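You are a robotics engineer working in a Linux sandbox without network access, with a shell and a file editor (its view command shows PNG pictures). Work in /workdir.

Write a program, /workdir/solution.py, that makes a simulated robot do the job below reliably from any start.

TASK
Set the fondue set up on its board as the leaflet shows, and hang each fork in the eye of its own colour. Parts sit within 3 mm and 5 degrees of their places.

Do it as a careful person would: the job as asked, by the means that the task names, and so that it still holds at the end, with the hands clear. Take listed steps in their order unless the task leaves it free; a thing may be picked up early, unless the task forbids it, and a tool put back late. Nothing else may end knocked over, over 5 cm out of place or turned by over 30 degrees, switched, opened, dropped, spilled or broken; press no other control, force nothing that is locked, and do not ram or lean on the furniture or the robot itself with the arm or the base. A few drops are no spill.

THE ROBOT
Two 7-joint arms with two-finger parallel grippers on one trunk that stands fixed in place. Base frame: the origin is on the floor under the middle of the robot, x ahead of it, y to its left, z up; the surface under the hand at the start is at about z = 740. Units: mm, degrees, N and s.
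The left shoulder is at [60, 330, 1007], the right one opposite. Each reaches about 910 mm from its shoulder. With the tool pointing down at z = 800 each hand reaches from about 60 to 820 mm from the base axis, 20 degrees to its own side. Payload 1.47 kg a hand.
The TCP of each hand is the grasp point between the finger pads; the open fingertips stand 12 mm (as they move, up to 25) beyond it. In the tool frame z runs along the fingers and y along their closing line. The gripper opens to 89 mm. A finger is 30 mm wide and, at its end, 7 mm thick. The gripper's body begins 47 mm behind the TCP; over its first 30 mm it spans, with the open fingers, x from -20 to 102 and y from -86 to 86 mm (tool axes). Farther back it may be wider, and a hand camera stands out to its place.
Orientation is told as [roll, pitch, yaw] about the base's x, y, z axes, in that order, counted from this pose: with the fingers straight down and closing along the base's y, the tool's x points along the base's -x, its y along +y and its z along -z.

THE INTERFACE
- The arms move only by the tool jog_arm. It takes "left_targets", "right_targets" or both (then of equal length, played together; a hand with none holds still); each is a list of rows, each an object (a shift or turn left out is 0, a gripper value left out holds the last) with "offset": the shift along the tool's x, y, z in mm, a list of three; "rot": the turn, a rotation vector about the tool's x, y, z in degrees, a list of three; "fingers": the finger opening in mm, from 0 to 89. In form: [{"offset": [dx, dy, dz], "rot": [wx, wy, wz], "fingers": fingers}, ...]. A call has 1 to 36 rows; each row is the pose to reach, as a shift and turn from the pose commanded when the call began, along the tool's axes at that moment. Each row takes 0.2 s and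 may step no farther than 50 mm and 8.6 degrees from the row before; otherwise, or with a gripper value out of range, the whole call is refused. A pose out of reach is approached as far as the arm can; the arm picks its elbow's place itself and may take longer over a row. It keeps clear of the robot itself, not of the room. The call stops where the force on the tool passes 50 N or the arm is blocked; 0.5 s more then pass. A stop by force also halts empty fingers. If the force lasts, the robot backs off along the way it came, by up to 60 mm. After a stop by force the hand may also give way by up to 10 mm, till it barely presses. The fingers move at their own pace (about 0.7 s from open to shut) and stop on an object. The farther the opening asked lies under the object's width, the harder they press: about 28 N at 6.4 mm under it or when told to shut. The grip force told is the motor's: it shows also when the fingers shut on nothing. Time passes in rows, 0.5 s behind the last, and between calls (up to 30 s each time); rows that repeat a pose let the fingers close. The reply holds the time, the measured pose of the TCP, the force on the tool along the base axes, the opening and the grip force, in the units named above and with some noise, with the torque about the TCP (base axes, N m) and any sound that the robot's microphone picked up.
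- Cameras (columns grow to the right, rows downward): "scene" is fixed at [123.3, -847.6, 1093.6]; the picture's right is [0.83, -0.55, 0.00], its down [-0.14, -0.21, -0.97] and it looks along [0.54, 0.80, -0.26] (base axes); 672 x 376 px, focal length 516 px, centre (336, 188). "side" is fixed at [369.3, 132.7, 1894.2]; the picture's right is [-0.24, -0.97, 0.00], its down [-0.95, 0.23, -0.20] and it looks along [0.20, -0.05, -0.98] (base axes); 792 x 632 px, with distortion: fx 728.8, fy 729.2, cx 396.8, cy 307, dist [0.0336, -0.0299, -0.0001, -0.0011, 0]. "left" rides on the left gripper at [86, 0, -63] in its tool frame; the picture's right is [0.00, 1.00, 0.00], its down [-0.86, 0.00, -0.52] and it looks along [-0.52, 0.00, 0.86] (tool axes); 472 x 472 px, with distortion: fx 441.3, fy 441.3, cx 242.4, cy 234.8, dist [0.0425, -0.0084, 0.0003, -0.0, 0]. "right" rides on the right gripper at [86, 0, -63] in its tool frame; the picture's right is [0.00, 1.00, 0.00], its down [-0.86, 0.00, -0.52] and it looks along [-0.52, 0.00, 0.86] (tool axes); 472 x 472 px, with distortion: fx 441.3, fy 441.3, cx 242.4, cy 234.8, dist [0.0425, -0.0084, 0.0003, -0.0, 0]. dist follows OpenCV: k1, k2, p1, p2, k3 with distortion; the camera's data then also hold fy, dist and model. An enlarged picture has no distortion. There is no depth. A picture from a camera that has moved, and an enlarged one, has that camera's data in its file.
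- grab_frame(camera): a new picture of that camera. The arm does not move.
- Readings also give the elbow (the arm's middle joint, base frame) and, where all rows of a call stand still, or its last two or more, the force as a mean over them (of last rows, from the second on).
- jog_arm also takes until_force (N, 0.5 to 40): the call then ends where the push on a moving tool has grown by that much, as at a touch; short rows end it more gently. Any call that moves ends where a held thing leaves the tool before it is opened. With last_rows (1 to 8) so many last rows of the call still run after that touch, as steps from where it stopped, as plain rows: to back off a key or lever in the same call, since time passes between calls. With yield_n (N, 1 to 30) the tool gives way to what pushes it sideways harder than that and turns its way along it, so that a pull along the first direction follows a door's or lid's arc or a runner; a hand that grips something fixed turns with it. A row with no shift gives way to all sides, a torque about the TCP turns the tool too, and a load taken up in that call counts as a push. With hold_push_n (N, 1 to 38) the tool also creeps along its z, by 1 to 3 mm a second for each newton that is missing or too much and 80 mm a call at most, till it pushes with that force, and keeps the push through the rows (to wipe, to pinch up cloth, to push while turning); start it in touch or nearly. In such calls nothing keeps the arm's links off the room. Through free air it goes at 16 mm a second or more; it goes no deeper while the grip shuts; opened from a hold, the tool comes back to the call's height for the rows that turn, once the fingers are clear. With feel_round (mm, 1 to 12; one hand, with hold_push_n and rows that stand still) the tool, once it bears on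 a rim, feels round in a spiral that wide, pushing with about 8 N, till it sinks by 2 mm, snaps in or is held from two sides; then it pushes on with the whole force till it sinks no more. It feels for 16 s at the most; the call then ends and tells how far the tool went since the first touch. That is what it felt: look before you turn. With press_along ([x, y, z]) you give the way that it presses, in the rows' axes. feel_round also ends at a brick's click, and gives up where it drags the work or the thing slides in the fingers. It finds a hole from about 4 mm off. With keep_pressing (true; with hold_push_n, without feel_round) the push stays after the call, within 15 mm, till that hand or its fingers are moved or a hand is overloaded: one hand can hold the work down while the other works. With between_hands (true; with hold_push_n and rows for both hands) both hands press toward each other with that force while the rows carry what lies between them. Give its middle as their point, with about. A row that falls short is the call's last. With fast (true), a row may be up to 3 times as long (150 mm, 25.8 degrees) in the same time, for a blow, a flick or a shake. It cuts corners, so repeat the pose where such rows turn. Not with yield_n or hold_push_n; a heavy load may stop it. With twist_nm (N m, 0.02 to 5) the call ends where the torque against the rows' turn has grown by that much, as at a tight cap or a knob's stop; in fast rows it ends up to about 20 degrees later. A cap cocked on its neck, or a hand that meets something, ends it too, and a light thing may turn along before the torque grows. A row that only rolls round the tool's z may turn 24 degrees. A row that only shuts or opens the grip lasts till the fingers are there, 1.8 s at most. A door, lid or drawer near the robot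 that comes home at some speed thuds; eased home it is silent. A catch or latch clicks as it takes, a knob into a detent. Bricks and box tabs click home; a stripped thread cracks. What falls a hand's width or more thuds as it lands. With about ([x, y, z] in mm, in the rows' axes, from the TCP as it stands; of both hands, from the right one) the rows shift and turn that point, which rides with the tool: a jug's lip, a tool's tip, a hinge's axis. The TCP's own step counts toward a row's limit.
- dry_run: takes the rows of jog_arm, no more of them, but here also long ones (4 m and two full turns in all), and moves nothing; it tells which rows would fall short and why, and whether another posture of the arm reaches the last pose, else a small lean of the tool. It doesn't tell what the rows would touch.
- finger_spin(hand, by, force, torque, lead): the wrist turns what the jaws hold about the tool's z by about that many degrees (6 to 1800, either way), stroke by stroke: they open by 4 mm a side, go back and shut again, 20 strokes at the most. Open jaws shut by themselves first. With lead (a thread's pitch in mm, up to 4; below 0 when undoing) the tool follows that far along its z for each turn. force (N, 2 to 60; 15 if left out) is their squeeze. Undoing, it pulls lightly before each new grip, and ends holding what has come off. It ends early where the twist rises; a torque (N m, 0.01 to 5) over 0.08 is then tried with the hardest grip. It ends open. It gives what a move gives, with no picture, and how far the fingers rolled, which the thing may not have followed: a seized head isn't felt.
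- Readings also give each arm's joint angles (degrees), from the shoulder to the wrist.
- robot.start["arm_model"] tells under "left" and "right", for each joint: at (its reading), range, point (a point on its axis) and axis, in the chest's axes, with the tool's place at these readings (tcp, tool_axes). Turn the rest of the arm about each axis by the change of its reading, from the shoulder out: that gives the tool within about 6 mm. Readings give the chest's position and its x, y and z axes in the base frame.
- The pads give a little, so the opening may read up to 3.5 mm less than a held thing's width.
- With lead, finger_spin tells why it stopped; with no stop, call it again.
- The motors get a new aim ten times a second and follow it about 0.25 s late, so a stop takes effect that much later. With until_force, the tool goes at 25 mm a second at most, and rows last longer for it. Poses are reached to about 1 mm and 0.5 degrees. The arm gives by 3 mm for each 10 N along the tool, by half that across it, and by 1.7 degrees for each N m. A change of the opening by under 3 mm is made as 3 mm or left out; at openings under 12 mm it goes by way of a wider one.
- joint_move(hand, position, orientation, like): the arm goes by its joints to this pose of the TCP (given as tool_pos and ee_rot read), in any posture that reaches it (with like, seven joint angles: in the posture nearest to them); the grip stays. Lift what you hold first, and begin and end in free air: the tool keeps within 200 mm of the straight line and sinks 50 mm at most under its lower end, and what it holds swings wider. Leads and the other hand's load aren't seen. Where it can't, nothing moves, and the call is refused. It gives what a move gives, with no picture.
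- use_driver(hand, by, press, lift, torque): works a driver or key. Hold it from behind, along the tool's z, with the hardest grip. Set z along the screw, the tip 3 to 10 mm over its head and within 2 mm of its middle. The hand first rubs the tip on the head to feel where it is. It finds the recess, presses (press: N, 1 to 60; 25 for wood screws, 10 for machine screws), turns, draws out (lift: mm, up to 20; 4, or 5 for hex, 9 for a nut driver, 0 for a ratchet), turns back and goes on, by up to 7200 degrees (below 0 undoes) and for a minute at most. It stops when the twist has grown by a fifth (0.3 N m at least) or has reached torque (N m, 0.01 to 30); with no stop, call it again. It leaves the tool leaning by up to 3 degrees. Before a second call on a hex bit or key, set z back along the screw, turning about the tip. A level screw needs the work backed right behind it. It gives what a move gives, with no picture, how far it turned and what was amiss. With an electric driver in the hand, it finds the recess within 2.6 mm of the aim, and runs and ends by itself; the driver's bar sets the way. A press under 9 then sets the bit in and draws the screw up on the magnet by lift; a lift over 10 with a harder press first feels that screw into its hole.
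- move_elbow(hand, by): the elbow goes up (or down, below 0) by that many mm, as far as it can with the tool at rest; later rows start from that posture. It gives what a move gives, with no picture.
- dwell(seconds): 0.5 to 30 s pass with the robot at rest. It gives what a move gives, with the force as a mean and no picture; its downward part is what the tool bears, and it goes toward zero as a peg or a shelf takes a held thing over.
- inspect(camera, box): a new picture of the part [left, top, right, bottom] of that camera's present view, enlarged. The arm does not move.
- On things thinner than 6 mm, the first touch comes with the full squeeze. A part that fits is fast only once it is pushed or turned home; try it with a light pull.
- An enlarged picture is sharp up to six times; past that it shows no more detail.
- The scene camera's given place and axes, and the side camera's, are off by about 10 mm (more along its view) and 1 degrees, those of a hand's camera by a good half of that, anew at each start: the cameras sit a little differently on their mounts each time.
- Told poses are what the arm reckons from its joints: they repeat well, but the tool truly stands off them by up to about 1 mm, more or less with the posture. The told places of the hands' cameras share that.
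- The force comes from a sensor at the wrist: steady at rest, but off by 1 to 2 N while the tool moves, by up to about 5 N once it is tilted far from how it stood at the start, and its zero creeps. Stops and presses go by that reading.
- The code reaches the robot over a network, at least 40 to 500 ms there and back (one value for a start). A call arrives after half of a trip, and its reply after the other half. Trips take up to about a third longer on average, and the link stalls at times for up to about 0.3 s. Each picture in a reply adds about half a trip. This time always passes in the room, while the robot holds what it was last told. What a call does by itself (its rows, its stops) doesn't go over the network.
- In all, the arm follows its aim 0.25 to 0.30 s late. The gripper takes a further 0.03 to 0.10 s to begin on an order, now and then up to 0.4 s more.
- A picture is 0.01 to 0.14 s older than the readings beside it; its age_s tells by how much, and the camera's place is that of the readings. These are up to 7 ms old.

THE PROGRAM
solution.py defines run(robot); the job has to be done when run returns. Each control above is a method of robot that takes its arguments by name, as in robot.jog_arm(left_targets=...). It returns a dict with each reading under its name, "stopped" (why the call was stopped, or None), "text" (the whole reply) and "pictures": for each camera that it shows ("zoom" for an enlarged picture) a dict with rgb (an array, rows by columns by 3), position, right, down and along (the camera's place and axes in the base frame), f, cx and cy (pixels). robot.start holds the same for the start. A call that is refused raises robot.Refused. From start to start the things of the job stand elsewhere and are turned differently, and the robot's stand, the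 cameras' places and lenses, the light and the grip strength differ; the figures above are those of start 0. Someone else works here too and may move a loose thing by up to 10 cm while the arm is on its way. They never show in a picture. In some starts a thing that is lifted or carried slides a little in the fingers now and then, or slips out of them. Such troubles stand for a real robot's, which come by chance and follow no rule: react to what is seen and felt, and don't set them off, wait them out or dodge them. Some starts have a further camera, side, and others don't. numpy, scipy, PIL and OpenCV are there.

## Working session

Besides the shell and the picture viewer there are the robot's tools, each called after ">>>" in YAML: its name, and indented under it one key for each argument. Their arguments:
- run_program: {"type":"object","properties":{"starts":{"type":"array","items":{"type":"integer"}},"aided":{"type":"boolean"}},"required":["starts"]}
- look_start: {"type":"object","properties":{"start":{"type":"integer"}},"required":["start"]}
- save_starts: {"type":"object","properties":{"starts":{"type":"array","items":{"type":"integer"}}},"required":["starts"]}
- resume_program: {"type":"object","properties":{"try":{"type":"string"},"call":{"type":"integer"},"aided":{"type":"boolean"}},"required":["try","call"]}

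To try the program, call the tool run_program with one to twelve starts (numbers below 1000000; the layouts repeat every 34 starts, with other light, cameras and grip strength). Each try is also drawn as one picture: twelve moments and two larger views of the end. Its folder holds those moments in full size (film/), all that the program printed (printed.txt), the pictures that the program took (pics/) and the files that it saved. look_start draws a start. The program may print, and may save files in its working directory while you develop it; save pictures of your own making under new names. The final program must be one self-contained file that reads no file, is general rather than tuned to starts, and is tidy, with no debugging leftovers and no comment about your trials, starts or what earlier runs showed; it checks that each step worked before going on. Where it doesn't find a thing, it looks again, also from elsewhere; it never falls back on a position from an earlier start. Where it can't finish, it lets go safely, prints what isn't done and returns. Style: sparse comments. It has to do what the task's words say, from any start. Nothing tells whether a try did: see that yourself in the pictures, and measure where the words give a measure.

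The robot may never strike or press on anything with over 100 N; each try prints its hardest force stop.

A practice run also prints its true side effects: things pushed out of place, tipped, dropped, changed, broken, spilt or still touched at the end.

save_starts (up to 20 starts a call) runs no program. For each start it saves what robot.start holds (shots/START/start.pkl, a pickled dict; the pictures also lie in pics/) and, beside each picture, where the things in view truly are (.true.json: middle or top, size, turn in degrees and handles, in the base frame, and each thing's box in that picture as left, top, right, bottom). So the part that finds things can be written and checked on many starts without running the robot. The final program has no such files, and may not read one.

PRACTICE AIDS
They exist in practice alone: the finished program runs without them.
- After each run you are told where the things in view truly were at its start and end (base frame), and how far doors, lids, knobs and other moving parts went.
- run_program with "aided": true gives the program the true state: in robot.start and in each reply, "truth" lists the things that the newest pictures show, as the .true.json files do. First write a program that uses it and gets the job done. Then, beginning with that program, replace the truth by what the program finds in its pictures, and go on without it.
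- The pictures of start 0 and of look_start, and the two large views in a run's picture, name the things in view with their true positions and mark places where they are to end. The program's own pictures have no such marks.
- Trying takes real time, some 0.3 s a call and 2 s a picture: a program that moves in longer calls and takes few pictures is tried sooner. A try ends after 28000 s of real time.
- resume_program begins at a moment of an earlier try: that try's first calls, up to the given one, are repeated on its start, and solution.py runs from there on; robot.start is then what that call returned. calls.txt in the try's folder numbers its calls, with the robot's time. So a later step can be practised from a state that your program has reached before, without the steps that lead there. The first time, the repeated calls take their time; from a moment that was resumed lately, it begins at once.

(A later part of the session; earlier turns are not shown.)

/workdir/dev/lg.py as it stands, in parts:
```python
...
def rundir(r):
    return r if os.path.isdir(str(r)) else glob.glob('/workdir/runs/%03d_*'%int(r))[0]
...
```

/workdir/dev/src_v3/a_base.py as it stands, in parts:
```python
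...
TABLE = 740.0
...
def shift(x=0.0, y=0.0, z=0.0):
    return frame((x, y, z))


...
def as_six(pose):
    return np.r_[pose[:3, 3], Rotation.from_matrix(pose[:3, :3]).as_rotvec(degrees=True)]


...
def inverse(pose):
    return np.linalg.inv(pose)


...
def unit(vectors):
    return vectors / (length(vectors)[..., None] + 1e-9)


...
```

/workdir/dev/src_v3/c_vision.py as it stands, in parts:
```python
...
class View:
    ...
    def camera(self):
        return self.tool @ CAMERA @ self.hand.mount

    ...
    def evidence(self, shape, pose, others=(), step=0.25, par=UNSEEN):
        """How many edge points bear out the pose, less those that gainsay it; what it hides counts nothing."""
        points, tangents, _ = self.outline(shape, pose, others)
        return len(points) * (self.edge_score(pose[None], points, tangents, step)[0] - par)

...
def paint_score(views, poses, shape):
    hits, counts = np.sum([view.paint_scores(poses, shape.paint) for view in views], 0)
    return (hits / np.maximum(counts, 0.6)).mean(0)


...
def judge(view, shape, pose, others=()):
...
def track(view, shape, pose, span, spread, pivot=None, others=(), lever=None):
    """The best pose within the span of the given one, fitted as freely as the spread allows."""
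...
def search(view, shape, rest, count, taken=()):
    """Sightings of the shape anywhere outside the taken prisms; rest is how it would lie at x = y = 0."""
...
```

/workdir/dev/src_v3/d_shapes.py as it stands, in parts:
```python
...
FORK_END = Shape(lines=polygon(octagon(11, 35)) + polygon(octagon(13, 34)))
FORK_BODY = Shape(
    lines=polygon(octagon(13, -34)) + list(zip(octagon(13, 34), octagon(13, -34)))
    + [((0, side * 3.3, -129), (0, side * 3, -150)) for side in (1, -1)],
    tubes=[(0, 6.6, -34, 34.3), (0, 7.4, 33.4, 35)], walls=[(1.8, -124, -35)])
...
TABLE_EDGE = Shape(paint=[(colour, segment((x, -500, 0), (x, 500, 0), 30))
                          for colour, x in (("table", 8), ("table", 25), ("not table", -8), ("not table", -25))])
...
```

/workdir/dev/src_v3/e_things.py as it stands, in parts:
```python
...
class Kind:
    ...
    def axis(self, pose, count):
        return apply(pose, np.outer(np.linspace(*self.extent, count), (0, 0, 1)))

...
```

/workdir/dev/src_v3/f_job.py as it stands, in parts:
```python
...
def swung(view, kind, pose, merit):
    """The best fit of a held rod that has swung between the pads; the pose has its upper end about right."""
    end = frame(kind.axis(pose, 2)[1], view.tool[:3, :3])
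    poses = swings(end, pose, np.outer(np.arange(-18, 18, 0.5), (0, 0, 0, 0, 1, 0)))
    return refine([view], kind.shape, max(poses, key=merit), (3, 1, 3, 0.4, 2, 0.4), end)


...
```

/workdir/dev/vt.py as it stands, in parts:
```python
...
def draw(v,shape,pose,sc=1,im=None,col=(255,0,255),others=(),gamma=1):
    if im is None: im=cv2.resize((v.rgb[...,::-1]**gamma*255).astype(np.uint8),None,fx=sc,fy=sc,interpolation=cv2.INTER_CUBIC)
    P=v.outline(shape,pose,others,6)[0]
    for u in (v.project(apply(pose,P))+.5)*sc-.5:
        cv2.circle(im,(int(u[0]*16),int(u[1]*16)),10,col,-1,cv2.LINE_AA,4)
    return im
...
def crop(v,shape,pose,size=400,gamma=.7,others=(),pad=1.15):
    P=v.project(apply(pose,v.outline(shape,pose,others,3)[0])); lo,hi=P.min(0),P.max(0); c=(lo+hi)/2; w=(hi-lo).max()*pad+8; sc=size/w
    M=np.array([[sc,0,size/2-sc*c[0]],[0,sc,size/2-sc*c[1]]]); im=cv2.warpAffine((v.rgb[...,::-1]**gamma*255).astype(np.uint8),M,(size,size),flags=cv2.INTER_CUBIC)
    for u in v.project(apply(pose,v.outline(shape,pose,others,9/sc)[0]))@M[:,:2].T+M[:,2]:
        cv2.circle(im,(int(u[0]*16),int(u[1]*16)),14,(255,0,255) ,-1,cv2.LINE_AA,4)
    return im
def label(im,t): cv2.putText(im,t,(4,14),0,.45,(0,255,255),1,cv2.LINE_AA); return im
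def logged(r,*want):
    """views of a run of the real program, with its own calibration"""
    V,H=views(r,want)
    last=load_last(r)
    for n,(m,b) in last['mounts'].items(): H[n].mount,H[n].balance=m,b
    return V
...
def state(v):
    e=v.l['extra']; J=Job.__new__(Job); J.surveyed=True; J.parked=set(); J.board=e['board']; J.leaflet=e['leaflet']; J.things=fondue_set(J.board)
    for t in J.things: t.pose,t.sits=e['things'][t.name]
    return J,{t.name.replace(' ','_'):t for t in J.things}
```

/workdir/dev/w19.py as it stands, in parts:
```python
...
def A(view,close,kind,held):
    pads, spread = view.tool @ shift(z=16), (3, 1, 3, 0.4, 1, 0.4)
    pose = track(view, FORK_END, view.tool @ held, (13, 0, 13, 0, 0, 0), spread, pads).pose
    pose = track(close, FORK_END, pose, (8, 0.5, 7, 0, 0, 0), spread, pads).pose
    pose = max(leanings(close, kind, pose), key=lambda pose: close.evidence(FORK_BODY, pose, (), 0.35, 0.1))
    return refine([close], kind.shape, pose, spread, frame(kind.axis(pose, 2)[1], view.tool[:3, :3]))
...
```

```bash
cd /workdir && sed -n '1,12p;36,100p;121,175p' runs/023_start72/out.txt | cut -c1-175 | grep -v confirm
```

```text
[26 40s] board found [568.   -1.2 740. ] -90.6 err[-2.2  1.8  0. ] 0.78/1.00 0.77/1.00 0.81/1.00 0.73/1.00
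[41 72s] mount right [ 2.2  0.1 -8.8  0.4 -0.4 -0.5] err[ 0.1 -2.8  0. ] 0.85/1.00 0.86/1.00 0.77/1.00 0.80/1.00 0.86/0.95
[60 107s] mount left [ 2.3 -1.4  2.8  0.2  0.2  0.8] err[ 0.5 -1.1  0. ] 0.81/1.00 0.81/1.00 0.78/1.00 0.85/1.00 0.86/0.95
[60 107s] brink [np.float64(400.0), np.float64(280.0)] leaflet [732.8  93.9] missing [] 
[60 107s] burner bowl left tilt 0 margin 30
[69 150s]   picked gap 56.3 force 27.6
[71 154s]   sight 0.72/0.75 0.72/0.75 0.65/1.00 held moved [ 0.4  0.4  0.3  0.4  0.1 -0. ]  board [-0.6  0.4] 0.2 err[ 0.6 -0.7  0. ]
[73 157s]   sight 0.67/0.74 0.66/0.74 0.29/1.00 held moved [ 0.1 -0.1  0.1  0.  -0.1 -0. ]  board [-0.5  0.4] 0.2 err[ 0.6 -0.7  0. ]
[75 163s]   lower 0.4 [0.4, -0.2, 0.3]
[78 166s]   verify burner bowl True 0.67/1.00 0.76/0.94 0.78/0.94 [-0.3 -0.1 -0. ] err[ 1.6 -0.8  0. ]
[137 287s]   verify snuffer True 0.72/1.00 0.84/0.82 0.84/0.82 [-0.2  0.   0. ] err[ 1.6 -1.   0. ]
[137 287s] leg 1 right tilt 24 margin 30
[147 304s]   picked gap 11.6 force 28.2
[150 311s]   sight 0.52/0.95 0.51/0.95 0.72/1.00 held moved [-0.2 -1.   1.1  0.1 -0.2  0. ]  board [-2. -2.] 0.8 err[ 0.8 -4.   0. ]
[152 315s]   sight 0.47/0.93 0.47/0.94 0.59/1.00 held moved [0.  0.1 0.  0.1 0.  0. ]  board [-2.2 -1.7] 0.8 err[ 0.5 -3.7  0. ]
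[154 322s]   lower 1.6 [1.0, 0.0, 0.0]
[157 325s]   verify leg 1 True 0.69/1.00 0.71/0.53 0.71/0.55 [-0.6 -0.5  0. ] err[ 1.2 -1.   0. ]
[157 325s] leg 2 right tilt 24 margin 30
[167 345s]   picked gap 11.9 force 28.3
[170 353s]   sight 0.61/0.95 0.61/0.95 0.69/1.00 held moved [-0.9 -0.7  0.2  0.1 -0.3  0. ]  board [-2.1 -2.5] 0.8 err[ 1.6 -3.3  0. ]
[172 357s]   sight 0.45/0.96 0.45/0.96 0.46/1.00 held moved [ 0.   0.1  0.   0.1 -0.   0. ]  board [-2.2 -2.2] 0.8 err[ 1.4 -2.9  0. ]
[174 364s]   lower 1.2 [0.9, 0.2, -0.6]
[177 368s]   verify leg 2 True 0.57/1.00 0.75/0.46 0.76/0.52 [-0.2 -0.5  0. ] err[ 1.4 -0.5  0. ]
[177 368s] leg 3 right tilt 12 margin 30
[187 384s]   picked gap 11.9 force 27.5
[190 392s]   sight 0.59/0.96 0.58/0.96 0.67/1.00 held moved [-0.8 -0.7  1.9  0.2 -0.2  0. ]  board [-1.6 -2.1] 0.5 err[-0.1 -2.9  0. ]
[192 396s]   sight 0.49/0.99 0.49/0.99 0.42/1.00 held moved [ 0.1  0.   0.   0.  -0.1  0. ]  board [-1.9 -1.8] 0.6 err[-0.3 -2.6  0. ]
[194 403s]   lower 2.1 [0.7, -0.1, -0.3]
[197 406s]   verify leg 3 True 0.56/1.00 0.67/0.87 0.67/0.87 [-0.4 -1.3  0. ] err[ 0.1 -0.6  0. ]
[197 406s] stove ring right tilt 24 margin 27
[206 424s]   picked gap 14.5 force 27.9
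[209 431s]   sight 0.09/0.67 0.18/0.85 0.62/1.00 held moved [-3.7 -7.  -5.1  9.7 -5.3 -4.1] SLID board [-1.4 -0.9] 0.8 err[ 1.5 -2.1  0. ]
[211 434s]   sight 0.15/0.88 0.27/0.86 0.67/1.00 held moved [ 1.1  1.2  6.3 -4.7  0.9 -0. ] SLID board [-1.2 -0.3] 0.8 err[ 1.7 -1.4  0. ]
[213 438s]   lower hover stove_ring HIGH 17.5 [0.4, 0.7, 0.3]
[216 441s]   sight 0.35/0.86 0.43/0.87 0.79/1.00 held moved [ 0.6 -0.4 -4.5  0.4  0.2 -1.4] SLID board [-1.3 -0.5] 0.8 err[ 1.6 -1.7  0. ]
[219 449s]   lower 4.6 [0.3, 0.8, -0.4]
[222 453s]   verify stove ring False 0.75/1.00 0.49/0.87 0.53/0.86 False 
[230 468s]   examine stove ring 1 [575. 158. 836.] e0.53 p0.88 lean 0 err[ 1.  -2.9 -0. ] 
[245 500s]   examine stove ring 1 [575. 158. 836.] e0.65 p0.86 lean 0 err[ 1.  -0.4 -0. ] 
[245 500s]   found stove ring sits rel [ 0.4 -0.2 -0. ] lean 0.0 yaw -0.2 err[ 1.1 -0.7 -0. ] 
[245 500s] pot left tilt 10 margin 30
[255 522s]   picked gap 7.2 force 28.1
[259 536s]   sight 0.62/0.05 0.64/0.04 0.56/1.00 held moved [ 1.4 -0.6 -0.4 -1.2 -0.6  0.9]  board [ 0.2 -0. ] -0.3 err[-0.1 -1.1 -0. ]
[261 540s]   sight 0.64/0.07 0.64/0.05 0.64/1.00 held moved [-0.1 -0.3 -1.1  0.2 -0.1 -0.4]  board [-0.  -0.2] -0.3 err[-0.4 -1.3 -0. ]
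[263 546s]   lower -2.6 [-0.2, -0.1, -1.7]
[272 564s]   examine pot 1 [545. 159. 878.] e0.94 p0.58 lean 0 err[ 1.  -0.6  1. ] 
[272 564s]   found pot sits rel [-0.2  0.9 -0. ] lean 0.0 yaw 0.0 err[ 1.8 -0.5  1. ] 
[272 564s] splash guard left tilt 0 margin 30
[282 583s]   picked gap 77.7 force 27.9
[285 590s]   sight 0.81/0.68 0.81/0.68 0.64/1.00 held moved [-0.2  0.1  0.1 -0.3 -0.3  0. ]  board [-0.8 -0.1] -0.3 err[-1.2 -1.2  0. ]
[287 593s]   sight 0.79/0.80 0.79/0.80 0.61/1.00 held moved [ 0.1 -0.1  0.1 -0.1 -0.   0. ]  board [-0.8 -0.2] -0.3 err[-1.2 -1.3  0. ]
[289 600s]   lower -0.3 [0.3, -0.4, -0.6]
[292 604s]   verify splash guard True 0.68/1.00 0.76/0.93 0.76/0.93 [-0.2  0.6 -0. ] err[1.2 0.  1. ]
[292 604s] green fork right tilt 30 margin 22
[302 624s]   picked gap 13.3 force 27.5
[307 632s]   sight 0.77/1.00 0.72/1.00 0.70/1.00 held moved [ 1.6  0.9  1.  -0.3  0.1  0. ]  board [-3.  -1.3] 0.8 err[-2.2 -2.9  0. ]
[310 637s]   sight 0.77/1.00 0.64/1.00 0.71/1.00 held moved [-0.   0.   0.   0.1  0.   0.1]  board [-2.6 -2. ] 0.9 err[-1.8 -3.6 -0. ]
[314 654s]   lower -0.2 [2.3, 0.6, -0.8]
[317 657s]   verify green fork True 0.60/1.00 0.60/1.00 0.60/1.00 [1.2 1.1 0. ] err[-2.7 -1.6 58. ]
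[322 666s] board found [571.2  -4.5 740. ] -91.5 err[ 1.  -1.6  0. ] 0.42/1.00
[328 677s] yellow fork right tilt 30 margin 27
[416 860s] yellow fork right tilt 30 margin 24
[426 882s]   picked gap 12.8 force 27.4
[430 889s]   sight 0.65/1.00 0.64/1.00 0.62/1.00 held moved [ 1.7  1.   1.4  0.1 -0.1 -0. ]  board [-1.2 -1.1] 0.9 err[-1.  -2.9 -0. ]
[433 894s]   sight 0.80/1.00 0.64/1.00 0.56/1.00 held moved [ 0.1 -0.   0.2  0.   0.1  0. ]  board [-0.8 -1.5] 0.8 err[-0.6 -3.2 -0. ]
[437 910s]   lower 2.1 [2.0, 1.7, 0.2]
[440 914s]   verify yellow fork True 0.57/1.00 0.55/1.00 0.57/1.00 [ 0.7  0.1 -0. ] err[ 0.4 -0.8 58. ]
[440 914s] blue fork right tilt 30 margin 16
[449 930s]   picked gap 12.8 force 28.3
[453 938s]   sight 0.74/1.00 0.64/1.00 0.63/1.00 held moved [1.7 1.  0.8 0.2 0.1 0.3]  board [-1.6 -0.9] 1.0 err[-0.6 -2.3  0. ]
[456 942s]   sight 0.75/1.00 0.65/1.00 0.75/1.00 held moved [ 0.  -0.   0.1  0.   0.  -0. ]  board [-1.  -0.9] 1.0 err[ 0.  -2.2  0. ]
[460 960s]   lower 0.7 [2.2, 1.8, 0.2]
[463 963s]   verify blue fork True 0.62/1.00 0.69/1.00 0.69/1.00 [ 0.3 -0.3  0. ] err[ 0.2 -0.7 58. ]
[463 963s] red fork right tilt 38 margin 18
[473 984s]   picked gap 12.8 force 27.7
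[485 997s]   sight 0.59/1.00 0.38/1.00 0.65/1.00 held moved [-0.9  1.   1.3  0.1  4.3  0.1] SLID board [-0.3 -2.1] 1.0 err[-0.5 -3.5 -0. ]
[488 1002s]   sight 0.82/1.00 0.49/1.00 0.83/1.00 held moved [ 0.1 -0.   0.  -0.  -0.   0.1]  board [-1.6 -2.3] 1.0 err[-1.8 -3.6 -0. ]
[492 1019s]   lower 0.2 [2.0, 0.3, -0.9]
[495 1022s]   verify red fork True 0.62/1.00 0.65/1.00 0.66/1.00 [ 1.  -0.3  0. ] err[ 0.4 -1.3 58. ]
[495 1022s] white fork right tilt 30 margin 21
[504 1041s]   picked gap 12.8 force 27.8
[508 1048s]   sight 0.73/1.00 0.59/1.00 0.63/1.00 held moved [ 1.5  1.   1.4  0.1 -0.   0.2]  board [-1.5 -1.2] 1.1 err[-0.8 -2.   0. ]
[511 1053s]   sight 0.78/1.00 0.62/1.00 0.62/1.00 held moved [-0.1 -0.  -0.5 -0.  -0.1  0. ]  board [-1.2 -1.1] 1.1 err[-0.4 -1.8  0. ]
[515 1070s]   lower 0.6 [2.0, 1.7, 0.2]
[518 1073s]   verify white fork True 0.61/1.00 0.69/0.85 0.73/0.85 [0.8 0.5 0. ] err[ 0.5 -0.3 58. ]
[518 1073s] purple fork right tilt 34 margin 14
[528 1094s]   picked gap 12.8 force 27.9
[534 1103s]   sight 0.63/1.00 0.60/1.00 0.61/1.00 held moved [ 0.8  1.1  1.5  0.   1.5 -0. ]  board [-0.2 -0.1] 0.1 err[-1.5 -4.9  0. ]
[537 1108s]   sight 0.72/1.00 0.58/1.00 0.86/1.00 held moved [ 0.  -0.   0.2 -0.   0.   0. ]  board [1.  0.9] 0.1 err[-0.3 -3.9  0. ]
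[541 1126s]   lower -0.4 [2.0, 0.9, 0.0]
[544 1129s]   verify purple fork True 0.59/1.00 0.61/1.00 0.65/1.00 [ 0.5  1.  -0. ] 
```

```bash
cd /workdir/dev && cat > y2.py <<'E'
# montage of calls with model overlay: run calls...
from vt import *
r=rundir(sys.argv[1]); calls=eval(sys.argv[2]); cols=int(sys.argv[3]) if len(sys.argv)>3 else 4; sz=int(sys.argv[4]) if len(sys.argv)>4 else 472
V=[v for v in logged(r) if v.l['call'] in calls]; ims=[]
for v in V:
    im=cv2.resize((v.rgb[...,::-1]**.75*255).astype(np.uint8),(sz,sz),interpolation=cv2.INTER_CUBIC)
    if 'held' in v.l['extra']:
        J,T=state(v); t=T[v.tag.split()[1]]; pose=v.tool@v.l['extra']['held']; im=draw(v,t.kind.shape,pose,sz/v.size[0],gamma=.75)
    ims.append(label(im,'%d %s'%(v.l['call'],v.tag)))
while len(ims)%cols: ims.append(0*ims[0])
cv2.imwrite('m.png',np.vstack([np.hstack(ims[i:i+cols]) for i in range(0,len(ims),cols)]))
E
OMP_NUM_THREADS=1 python y2.py /workdir/runs/023_start72 '(203,209,211,216,222,361,362,396)'
```

```text
(no output)
```

View /workdir/dev/m.png

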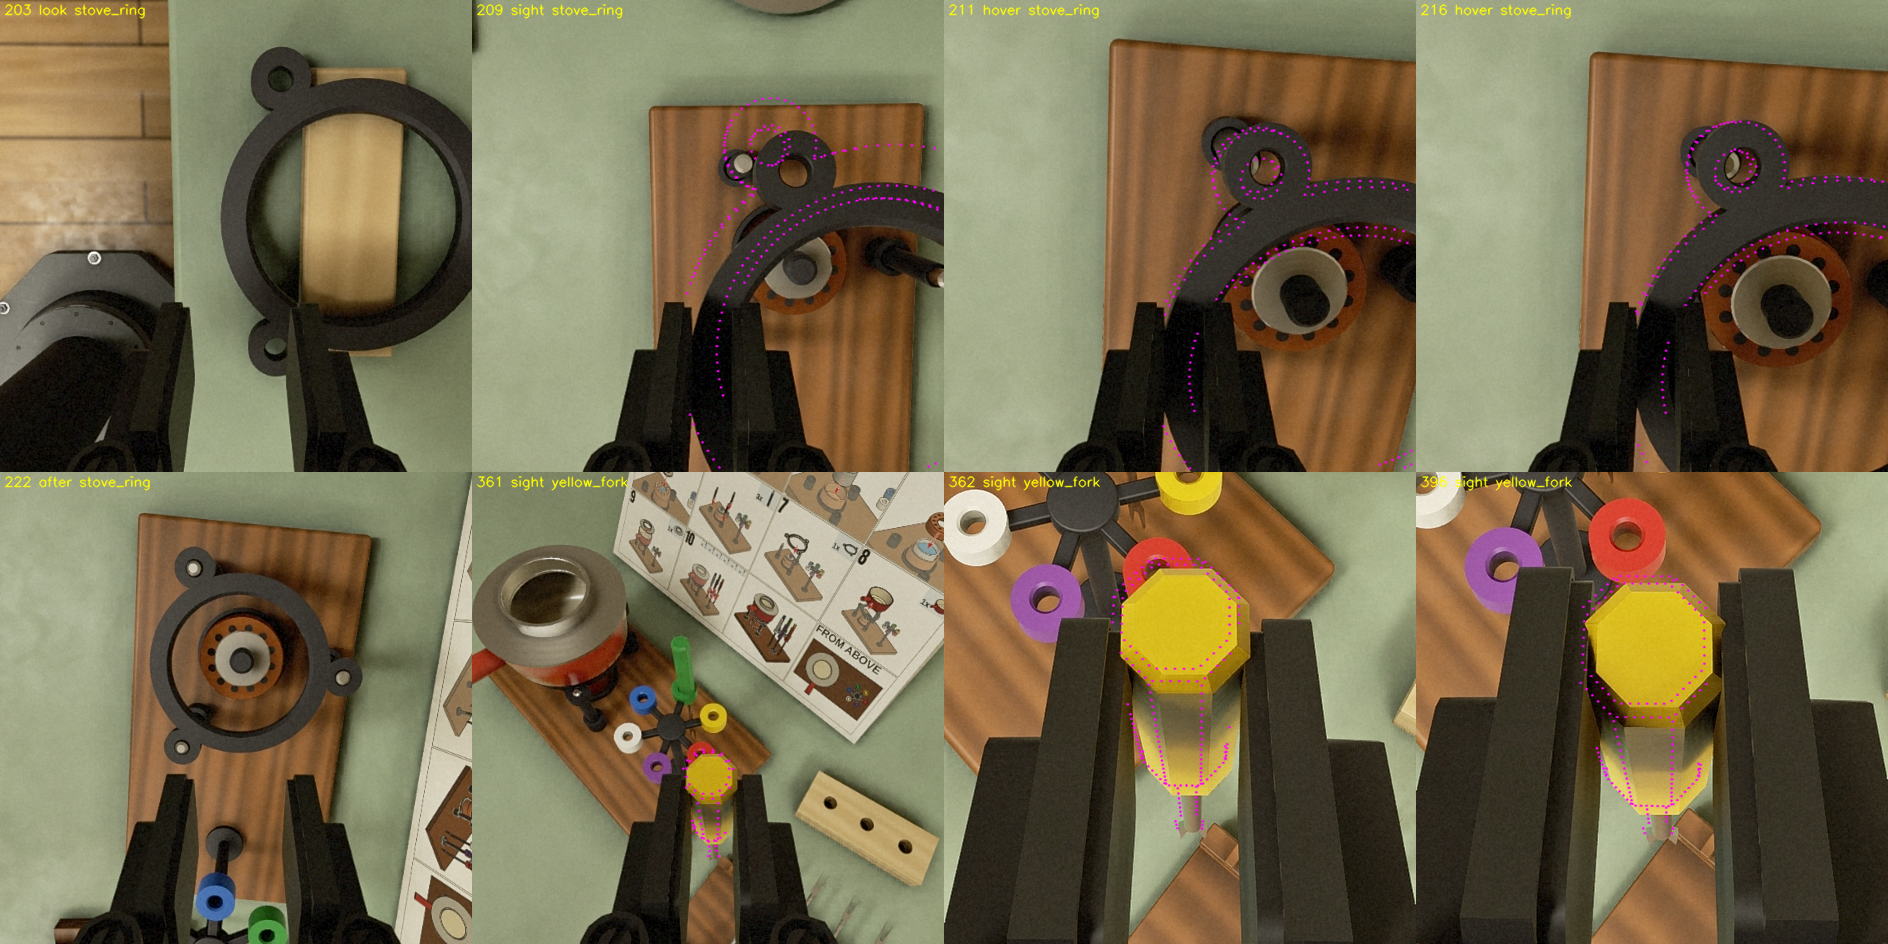

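```bash
cd /workdir/dev && cat w19.py; cat > y3.py <<'E'
from vt import *
r=rundir(sys.argv[1]); calls=eval(sys.argv[2]); A=logged(r,'sight','hover'); ims=[]
for i,v in enumerate(A):
    if v.l['call'] not in calls: continue
    J,T=state(v); t=T[v.tag.split()[1]]; k=t.kind; held=v.l['extra']['held']; close=A[i+1]
    pads,spread=v.tool@shift(z=16),(3,1,3,.4,1,.4)
    pose=track(v,FORK_END,v.tool@held,(13,0,13,0,0,0),spread,pads).pose; print('first',as_six(inverse(v.tool@held)@pose)); ims.append(crop(v,FORK_END,pose,300,pad=1.6))
    s=track(close,FORK_END,pose,(1,.5,1,0,0,0),spread,pads); pose=s.pose; print('second',as_six(inverse(v.tool@held)@pose),s.edges); ims.append(crop(close,FORK_END,pose,300,pad=1.6))
    ray,merit=unit(k.axis(pose,2)[1]-close.camera[:3,3]),partial(close.evidence,FORK_BODY,step=.35,par=.1)
    fits=[swung(close,k,shift(*d*ray)@pose,merit) for d in range(-9,10,3)]
    for f in fits: print('  ',as_six(inverse(v.tool@held)@f),'%.0f %.0f %.2f'%(close.evidence(k.shape,f),merit(f),judge(close,FORK_END,f).edges))
    f=max(fits,key=lambda f:close.evidence(k.shape,f)+merit(f)); ims.append(crop(close,k.shape,f,300))
cv2.imwrite('m.png',cv2.resize(np.vstack([np.hstack(ims[i:i+3]) for i in range(0,len(ims),3)]),None,fx=1.5,fy=1.5))
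E
OMP_NUM_THREADS=1 python y3.py /workdir/runs/023_start72 '(361,395)'
```

```text
from w1 import *
TH={t.name.replace(' ','_'):t for t in fondue_set(np.eye(4))}
def mk(d,key):
    l=d[key]; h=FH(l['hand']); r=l['read']; h.gap=r[h.name+'_finger_gap']; h.pose=frame(r[h.name+'_tool_pos']); h.mount=d['mount']; h.balance=d['balance']
    return View(l['pic'],h)
def A(view,close,kind,held):
    pads, spread = view.tool @ shift(z=16), (3, 1, 3, 0.4, 1, 0.4)
    pose = track(view, FORK_END, view.tool @ held, (13, 0, 13, 0, 0, 0), spread, pads).pose
    pose = track(close, FORK_END, pose, (8, 0.5, 7, 0, 0, 0), spread, pads).pose
    pose = max(leanings(close, kind, pose), key=lambda pose: close.evidence(FORK_BODY, pose, (), 0.35, 0.1))
    return refine([close], kind.shape, pose, spread, frame(kind.axis(pose, 2)[1], view.tool[:3, :3]))
def B(view,close,kind,held):
    pads, spread = view.tool @ shift(z=16), (3, 1, 3, 0.4, 1, 0.4)
    pose = track(view, FORK_END, view.tool @ held, (13, 0, 13, 0, 0, 0), spread, pads).pose
    pose = track(close, FORK_END, pose, (1, 0.5, 1, 0, 0, 0), spread, pads).pose
    pose = max(leanings(close, kind, pose), key=lambda pose: close.evidence(FORK_BODY, pose, (), 0.35, 0.1))
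    ray=unit(kind.axis(pose,2)[1]-close.camera[:3,3]); out=[]
    for d in range(-9,10,3):
        p=shift(*d*ray)@pose; end=frame(kind.axis(p, 2)[1], view.tool[:3, :3])
        p=max(swings(end,p,np.outer(np.arange(-3,3.1,.5),(0,0,0,0,1,0))),key=lambda pose: close.evidence(FORK_BODY, pose, (), 0.35, 0.1))
        out.append(refine([close], kind.shape, p, spread, end))
    return max(out,key=lambda p:close.evidence(kind.shape,p))
def firm_or(F):
    def f(view,close,kind,held):
        slid=F(view,close,kind,held); shape=kind.shape; pads=view.tool@shift(z=16)
        firm=track(close, shape, view.tool @ held, (2, 1.5, 2, 0, 0, 0), np.array([1, 1, 1, 0.4, 1.2, 0.4]), pads, lever=50).pose
        doubt = 0.07 * len(close.outline(shape, firm)[0])
        return slid if close.evidence(shape, slid) > close.evidence(shape, firm) + doubt else firm
    return f
def REAL(view,close,kind,held):
    view.hand.look=lambda b:close
    return Job.measure_fork(Job.__new__(Job),view,kind,held)[1]
if __name__=='__main__':
  F=eval(sys.argv[1]); E=[]; t0=time.time()
  for d in pickle.load(open('forks.pkl','rb')):
    v,z=mk(d,'v'),mk(d,'z'); k=TH[d['tag'].split()[1]].kind; held=d['v']['extra']['held']
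    P=F(v,z,k,held); mv=as_six(inverse(held)@inverse(v.tool)@P); x=d['true']
    ev=z.evidence(FORK_BODY,P,(),.35,.1); n=len(z.outline(FORK_BODY,P)[0]); ce=judge(z,FORK_END,P).edges
    if not x:
        if length(mv[:3])>3 or length(mv[3:])>3: print(d['r'],d['v']['call'],d['tag'],'no truth ev %.1f n %d cap %.2f'%(ev,n,ce),mv.round(1))
        continue
    e=np.array(x['centre'])-apply(P,[(0,0,-57.5)])[0]; E.append((*e,x['tilt']-lean_of(P),ev,n,ce))
    if length(e[:2])>2.6 or abs(e[2])>2 or abs(x['tilt']-lean_of(P))>1.3 or length(mv[:3])>3 or length(mv[3:])>3:
        print(d['r'],d['v']['call'],d['tag'],'err',e,'tilt %.1f/%.1f'%(x['tilt'],lean_of(P)),'moved',mv.round(1),'ev %.1f n %d cap %.2f'%(ev,n,ce),flush=True)
  E=np.array(E); print(len(E),'rms',np.sqrt((E[:,:4]**2).mean(0)),'mean',E[:,:4].mean(0),'%.0fs'%(time.time()-t0)); print(np.percentile(E[:,4:],(0,2,10,50),axis=0))
first [ 1.18 -0.08 -0.01 -0.    0.06  0.  ]
second [ 1.19 -0.16  0.47 -0.01  0.24  0.02] 0.40612790459393344
   [ 1.09  0.26 10.66 -0.16  5.29  0.01] 3 12 0.34
   [ 0.04  0.08  6.77 -0.16  4.56  0.  ] -9 11 0.31
   [-0.77 -0.19  2.63  0.02  4.89  0.02] -1 11 0.35
   [-1.39 -0.21 -0.41 -0.01  4.11  0.02] 1 8 0.41
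   [-0.75 -0.16 -0.96  0.04  2.7   0.03] -10 4 0.38
   [-6.56 -0.28 -3.5   0.11 10.82 -0.03] 3 7 0.33
   [-7.99 -0.29 -8.24  0.3  10.34 -0.03] 15 8 0.40
first [ -3.91   0.17 -16.44  -0.     0.01  -0.01]
second [ -3.62   0.47 -14.63  -0.01   0.01   0.01] 0.4320916186990676
   [-0.37  0.7  -5.23  0.18 -1.73 -0.  ] 15 46 0.25
   [ -1.3    0.6  -11.04   0.16  -2.28  -0.04] 16 29 0.43
   [ -1.62   0.53 -12.63   0.11  -2.53  -0.01] 13 25 0.44
   [ -1.73   0.53 -13.19   0.07  -2.62  -0.01] 11 22 0.45
   [ -1.78   0.54 -13.43   0.05  -2.66   0.  ] 11 21 0.47
   [ -2.48   0.57 -17.8   -0.21  -3.07  -0.01] -8 11 0.39
   [-10.23   0.12 -22.96   0.02   7.36  -0.  ] 8 14 0.29
```

View /workdir/dev/m.png

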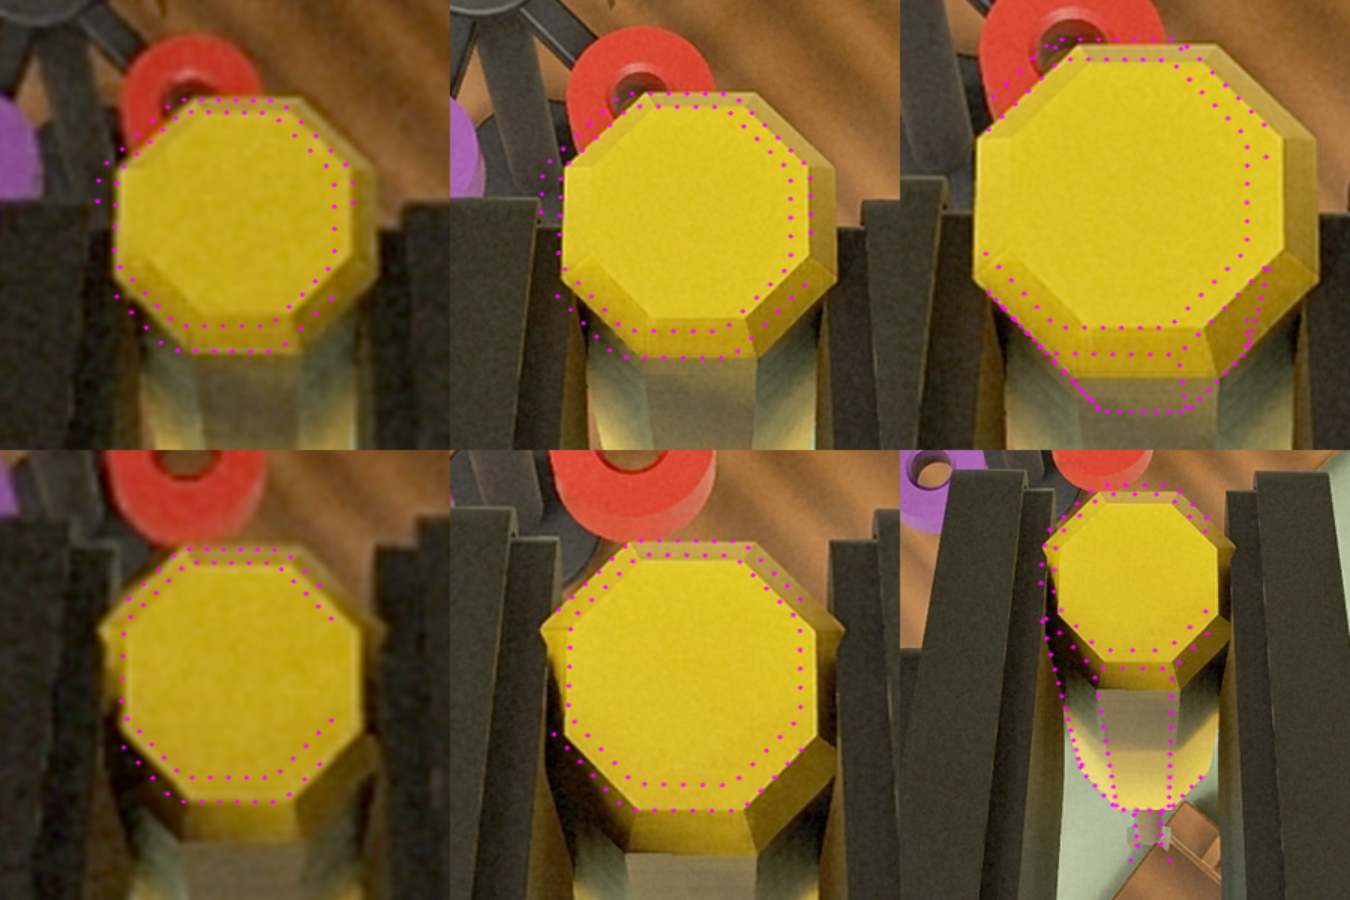

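```bash
cd /workdir && python - <<'E'
import glob,re,numpy as np,os
np.set_printoptions(precision=1,suppress=True,linewidth=200)
for r in sorted(glob.glob('runs/01[4-8]*')+glob.glob('runs/023*')):
    if not os.path.exists(r+'/out.txt'): continue
    L=open(r+'/out.txt').read().split('\n'); Y={'left':[],'right':[]}; B={'left':[],'right':[]}; M={}; first=False
    for l in L:
        m=re.search(r'\] (.*) (left|right) tilt',l)
        if m: name,hand=m.groups(); first=True
        m=re.search(r'mount (\w+) \[(.*?)\] err\[(.*?)\]',l)
        if m: M[m[1]]=np.array(m[3].split(),float)[:2]
        m=re.search(r'held moved \[(.*?)\].*board \[.*?\] (\S+) err\[(.*?)\]',l)
        if m and first:
            first=False; v=np.array(m[1].split(),float)
            if 'ring' not in name and 'pot' not in name: Y[hand].append(abs(v[1])); B[hand].append(np.r_[np.array(m[3].split(),float)[:2]])
    br=re.findall(r'brink \[np.float64\((\d+).0\), np.float64\((\d+)',' '.join(L))
    print(r[-11:],br,' | '.join('%s y %.1f cal %s sight %s'%(h[0],np.median(Y[h]) if Y[h] else -1,M.get(h),np.median(B[h],0) if B[h] else '') for h in Y))
E
```

```text
014_start44 [('372', '384')] l y 0.6 cal [-0.5 -0.3] sight [-0.1 -0.3] | r y 0.1 cal [-0.5  0.1] sight [-0.7  0.1]
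014_start45 [('332', '320')] l y 0.2 cal [-0.2  0.1] sight [-0.6  0.3] | r y 0.1 cal [-0.1  0.5] sight [-0.2  0.6]
014_start46 [('400', '380')] l y 0.1 cal [1.1 1. ] sight [1.1 0.9] | r y 0.3 cal [-0.1 -0.4] sight [-0.3 -0.6]
014_start47 [('376', '376')] l y 0.3 cal [-0.9 -0.8] sight [-2.2 -0.8] | r y 0.1 cal [ 0.2 -0.6] sight [-0.1 -0.6]
014_start48 [('324', '336')] l y 0.3 cal [-0.5  0.1] sight [-0.7  0.3] | r y 0.2 cal [0.1 0.2] sight [0.4 0.2]
014_start49 [('424', '424')] l y 0.4 cal [ 0.  -0.2] sight [-0.7  0.2] | r y 0.9 cal [-0.5  1.2] sight [-0.8  1.1]
014_start50 [] l y -1.0 cal None sight  | r y -1.0 cal None sight 
014_start51 [('292', '296')] l y 0.2 cal [ 0.2 -0.7] sight [-0.1 -0.5] | r y 0.1 cal [ 0.6 -0.1] sight [0.5 0. ]
016_start52 [('376', '372')] l y 0.5 cal [0.6 0.2] sight [0.8 0.4] | r y 0.0 cal [ 0.4 -1.1] sight [-0.2 -1.5]
016_start53 [('376', '376')] l y 0.2 cal [0.3 0.9] sight [-0.2  1.4] | r y 0.0 cal [0.  0.2] sight [-0.6  0.5]
016_start54 [('320', '328')] l y 0.2 cal [-0.2  0.3] sight [-1.4 -0.1] | r y 0.1 cal [ 0.8 -1. ] sight [-0.3 -1.9]
016_start55 [('296', '304')] l y 0.1 cal [-0.4 -0.9] sight [-1. -1.] | r y 0.1 cal [-0.2 -0.7] sight [-0.5 -1.4]
017_start56 [('384', '380')] l y 0.5 cal [ 0.4 -0.1] sight [ 0.1 -0.3] | r y 0.4 cal [-0.5  0.3] sight [-1.2  0.2]
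017_start57 [('320', '332')] l y 0.3 cal [-0.4 -0.5] sight [-0.5 -0.4] | r y 0.2 cal [ 0.4 -0.1] sight [ 0.6 -0.2]
017_start58 [('324', '324')] l y 0.2 cal [-1.1 -0.1] sight [-1.6  0.2] | r y 0.3 cal [-0.9  0. ] sight [-0.9 -0.1]
017_start59 [('288', '296')] l y 0.3 cal [-0.9 -1.3] sight [-1.2 -1. ] | r y 0.2 cal [-0.1 -0.9] sight [-0.2 -0.7]
017_start60 [('388', '376')] l y 0.2 cal [-0.2  0.4] sight [-1.2  0.2] | r y 0.1 cal [-0.1  0. ] sight [-0.6 -0.3]
017_start61 [('380', '376')] l y 0.3 cal [-1.  -1.4] sight [-1.7 -1.4] | r y 0.1 cal [ 0.3 -0.6] sight [ 0.1 -1.1]
018_start58 [('324', '324')] l y 0.3 cal [-1.  0.] sight [-2.1  0.2] | r y -1.0 cal [-0.8  0. ] sight 
018_start62 [('324', '328')] l y 0.2 cal [-1.7 -0.4] sight [-2.8 -0.1] | r y 0.2 cal [-1.3 -0.4] sight [-1.7 -0.3]
018_start63 [('316', '332')] l y -1.0 cal [-0.4 -1. ] sight  | r y -1.0 cal [ 1.1 -1. ] sight 
018_start64 [('284', '280')] l y 0.3 cal [ 1.2 -0.1] sight [ 1.4 -0.4] | r y 0.3 cal [0.1 1.2] sight [0.3 0.4]
018_start65 [('392', '392')] l y 1.0 cal [-1.1  0.4] sight [-2.5  1. ] | r y 0.1 cal [-0.3  0.4] sight [-0.1  0.3]
018_start66 [('300', '296')] l y 0.1 cal [-0.8 -0.1] sight [-1.6  0.2] | r y 0.3 cal [-0.4 -0.5] sight [-1.  -0.6]
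023_start67 [('392', '376')] l y 0.2 cal [-0.4 -1.8] sight [-1.2 -1.8] | r y 0.5 cal [-0.3 -0.1] sight [-1.  -0.5]
023_start68 [('392', '384')] l y 0.3 cal [-0.1 -0.8] sight [ 0.3 -0.2] | r y 0.2 cal [0.2 0.1] sight [0.2 0. ]
023_start69 [('304', '304')] l y 0.1 cal [ 0.7 -0.6] sight [-0.3 -0.3] | r y 0.1 cal [ 1.5 -1.7] sight [ 1.  -1.6]
023_start70 [('372', '388')] l y 0.4 cal [ 0.4 -0.4] sight [-1.1 -0.1] | r y 0.1 cal [ 1.  -0.3] sight [ 0.3 -0.2]
023_start71 [('388', '376')] l y 0.1 cal [ 0.2 -0.4] sight [ 0.3 -0.2] | r y 0.1 cal [-0.   0.4] sight [-0.2  0.3]
023_start72 [('400', '280')] l y 0.2 cal [ 0.5 -1.1] sight [ 0.1 -0.9] | r y 1.0 cal [ 0.1 -2.8] sight [-0.6 -3. ]
```

```bash
cd /workdir/dev && cat > y4.py <<'E'
from vt import *
import glob
xs=np.arange(200,480,4); P=np.array([shift(x,0,TABLE) for x in xs])
for r in sorted(glob.glob('/workdir/runs/01[78]*')+glob.glob('/workdir/runs/023*')):
    if not os.path.exists(r+'/log.pkl'): continue
    V=logged(r,'survey')[:8]; out=[]
    for h in {v.hand for v in V}: h.mount=np.eye(4)
    for S in ([v for v in V if v.hand.name=='left'],[v for v in V if v.hand.name=='right'],V):
        s=paint_score(S,P,TABLE_EDGE); b=s.argmax(); out.append('%d %.2f/%.2f'%(xs[b],s[b],s[abs(xs-xs[b])>40].max()))
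    print(r[-11:],' | '.join(out),flush=True)
E
OMP_NUM_THREADS=1 python y4.py; OMP_NUM_THREADS=1 python lg.py /workdir/runs/023_start72 ":survey" 4 0.6
```

```text
017_start56 384 0.88/0.49 | 380 0.87/0.54 | 384 0.91/0.52
017_start57 320 0.86/0.63 | 332 0.85/0.58 | 328 0.86/0.60
017_start58 324 0.87/0.65 | 324 0.86/0.59 | 324 0.92/0.61
017_start59 288 0.60/0.54 | 296 0.62/0.53 | 296 0.64/0.53
017_start60 388 0.84/0.51 | 376 0.86/0.51 | 388 0.89/0.54
017_start61 380 0.83/0.51 | 376 0.84/0.57 | 380 0.86/0.53
018_start58 324 0.88/0.65 | 324 0.86/0.59 | 324 0.92/0.62
018_start62 324 0.89/0.59 | 328 0.84/0.57 | 320 0.91/0.56
018_start63 316 0.87/0.63 | 332 0.87/0.53 | 316 0.82/0.57
018_start64 284 0.67/0.54 | 280 0.68/0.53 | 280 0.71/0.53
018_start65 392 0.83/0.52 | 392 0.78/0.52 | 392 0.83/0.55
018_start66 300 0.64/0.53 | 296 0.63/0.53 | 296 0.67/0.52
023_start67 392 0.85/0.50 | 376 0.85/0.59 | 380 0.87/0.53
023_start68 392 0.90/0.54 | 384 0.87/0.54 | 380 0.91/0.54
023_start69 304 0.59/0.54 | 304 0.63/0.53 | 304 0.64/0.53
023_start70 372 0.85/0.54 | 388 0.86/0.49 | 380 0.87/0.53
023_start71 388 0.87/0.51 | 376 0.88/0.50 | 384 0.91/0.52
023_start72 400 0.61/0.58 | 280 0.65/0.56 | 280 0.65/0.59
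138
```

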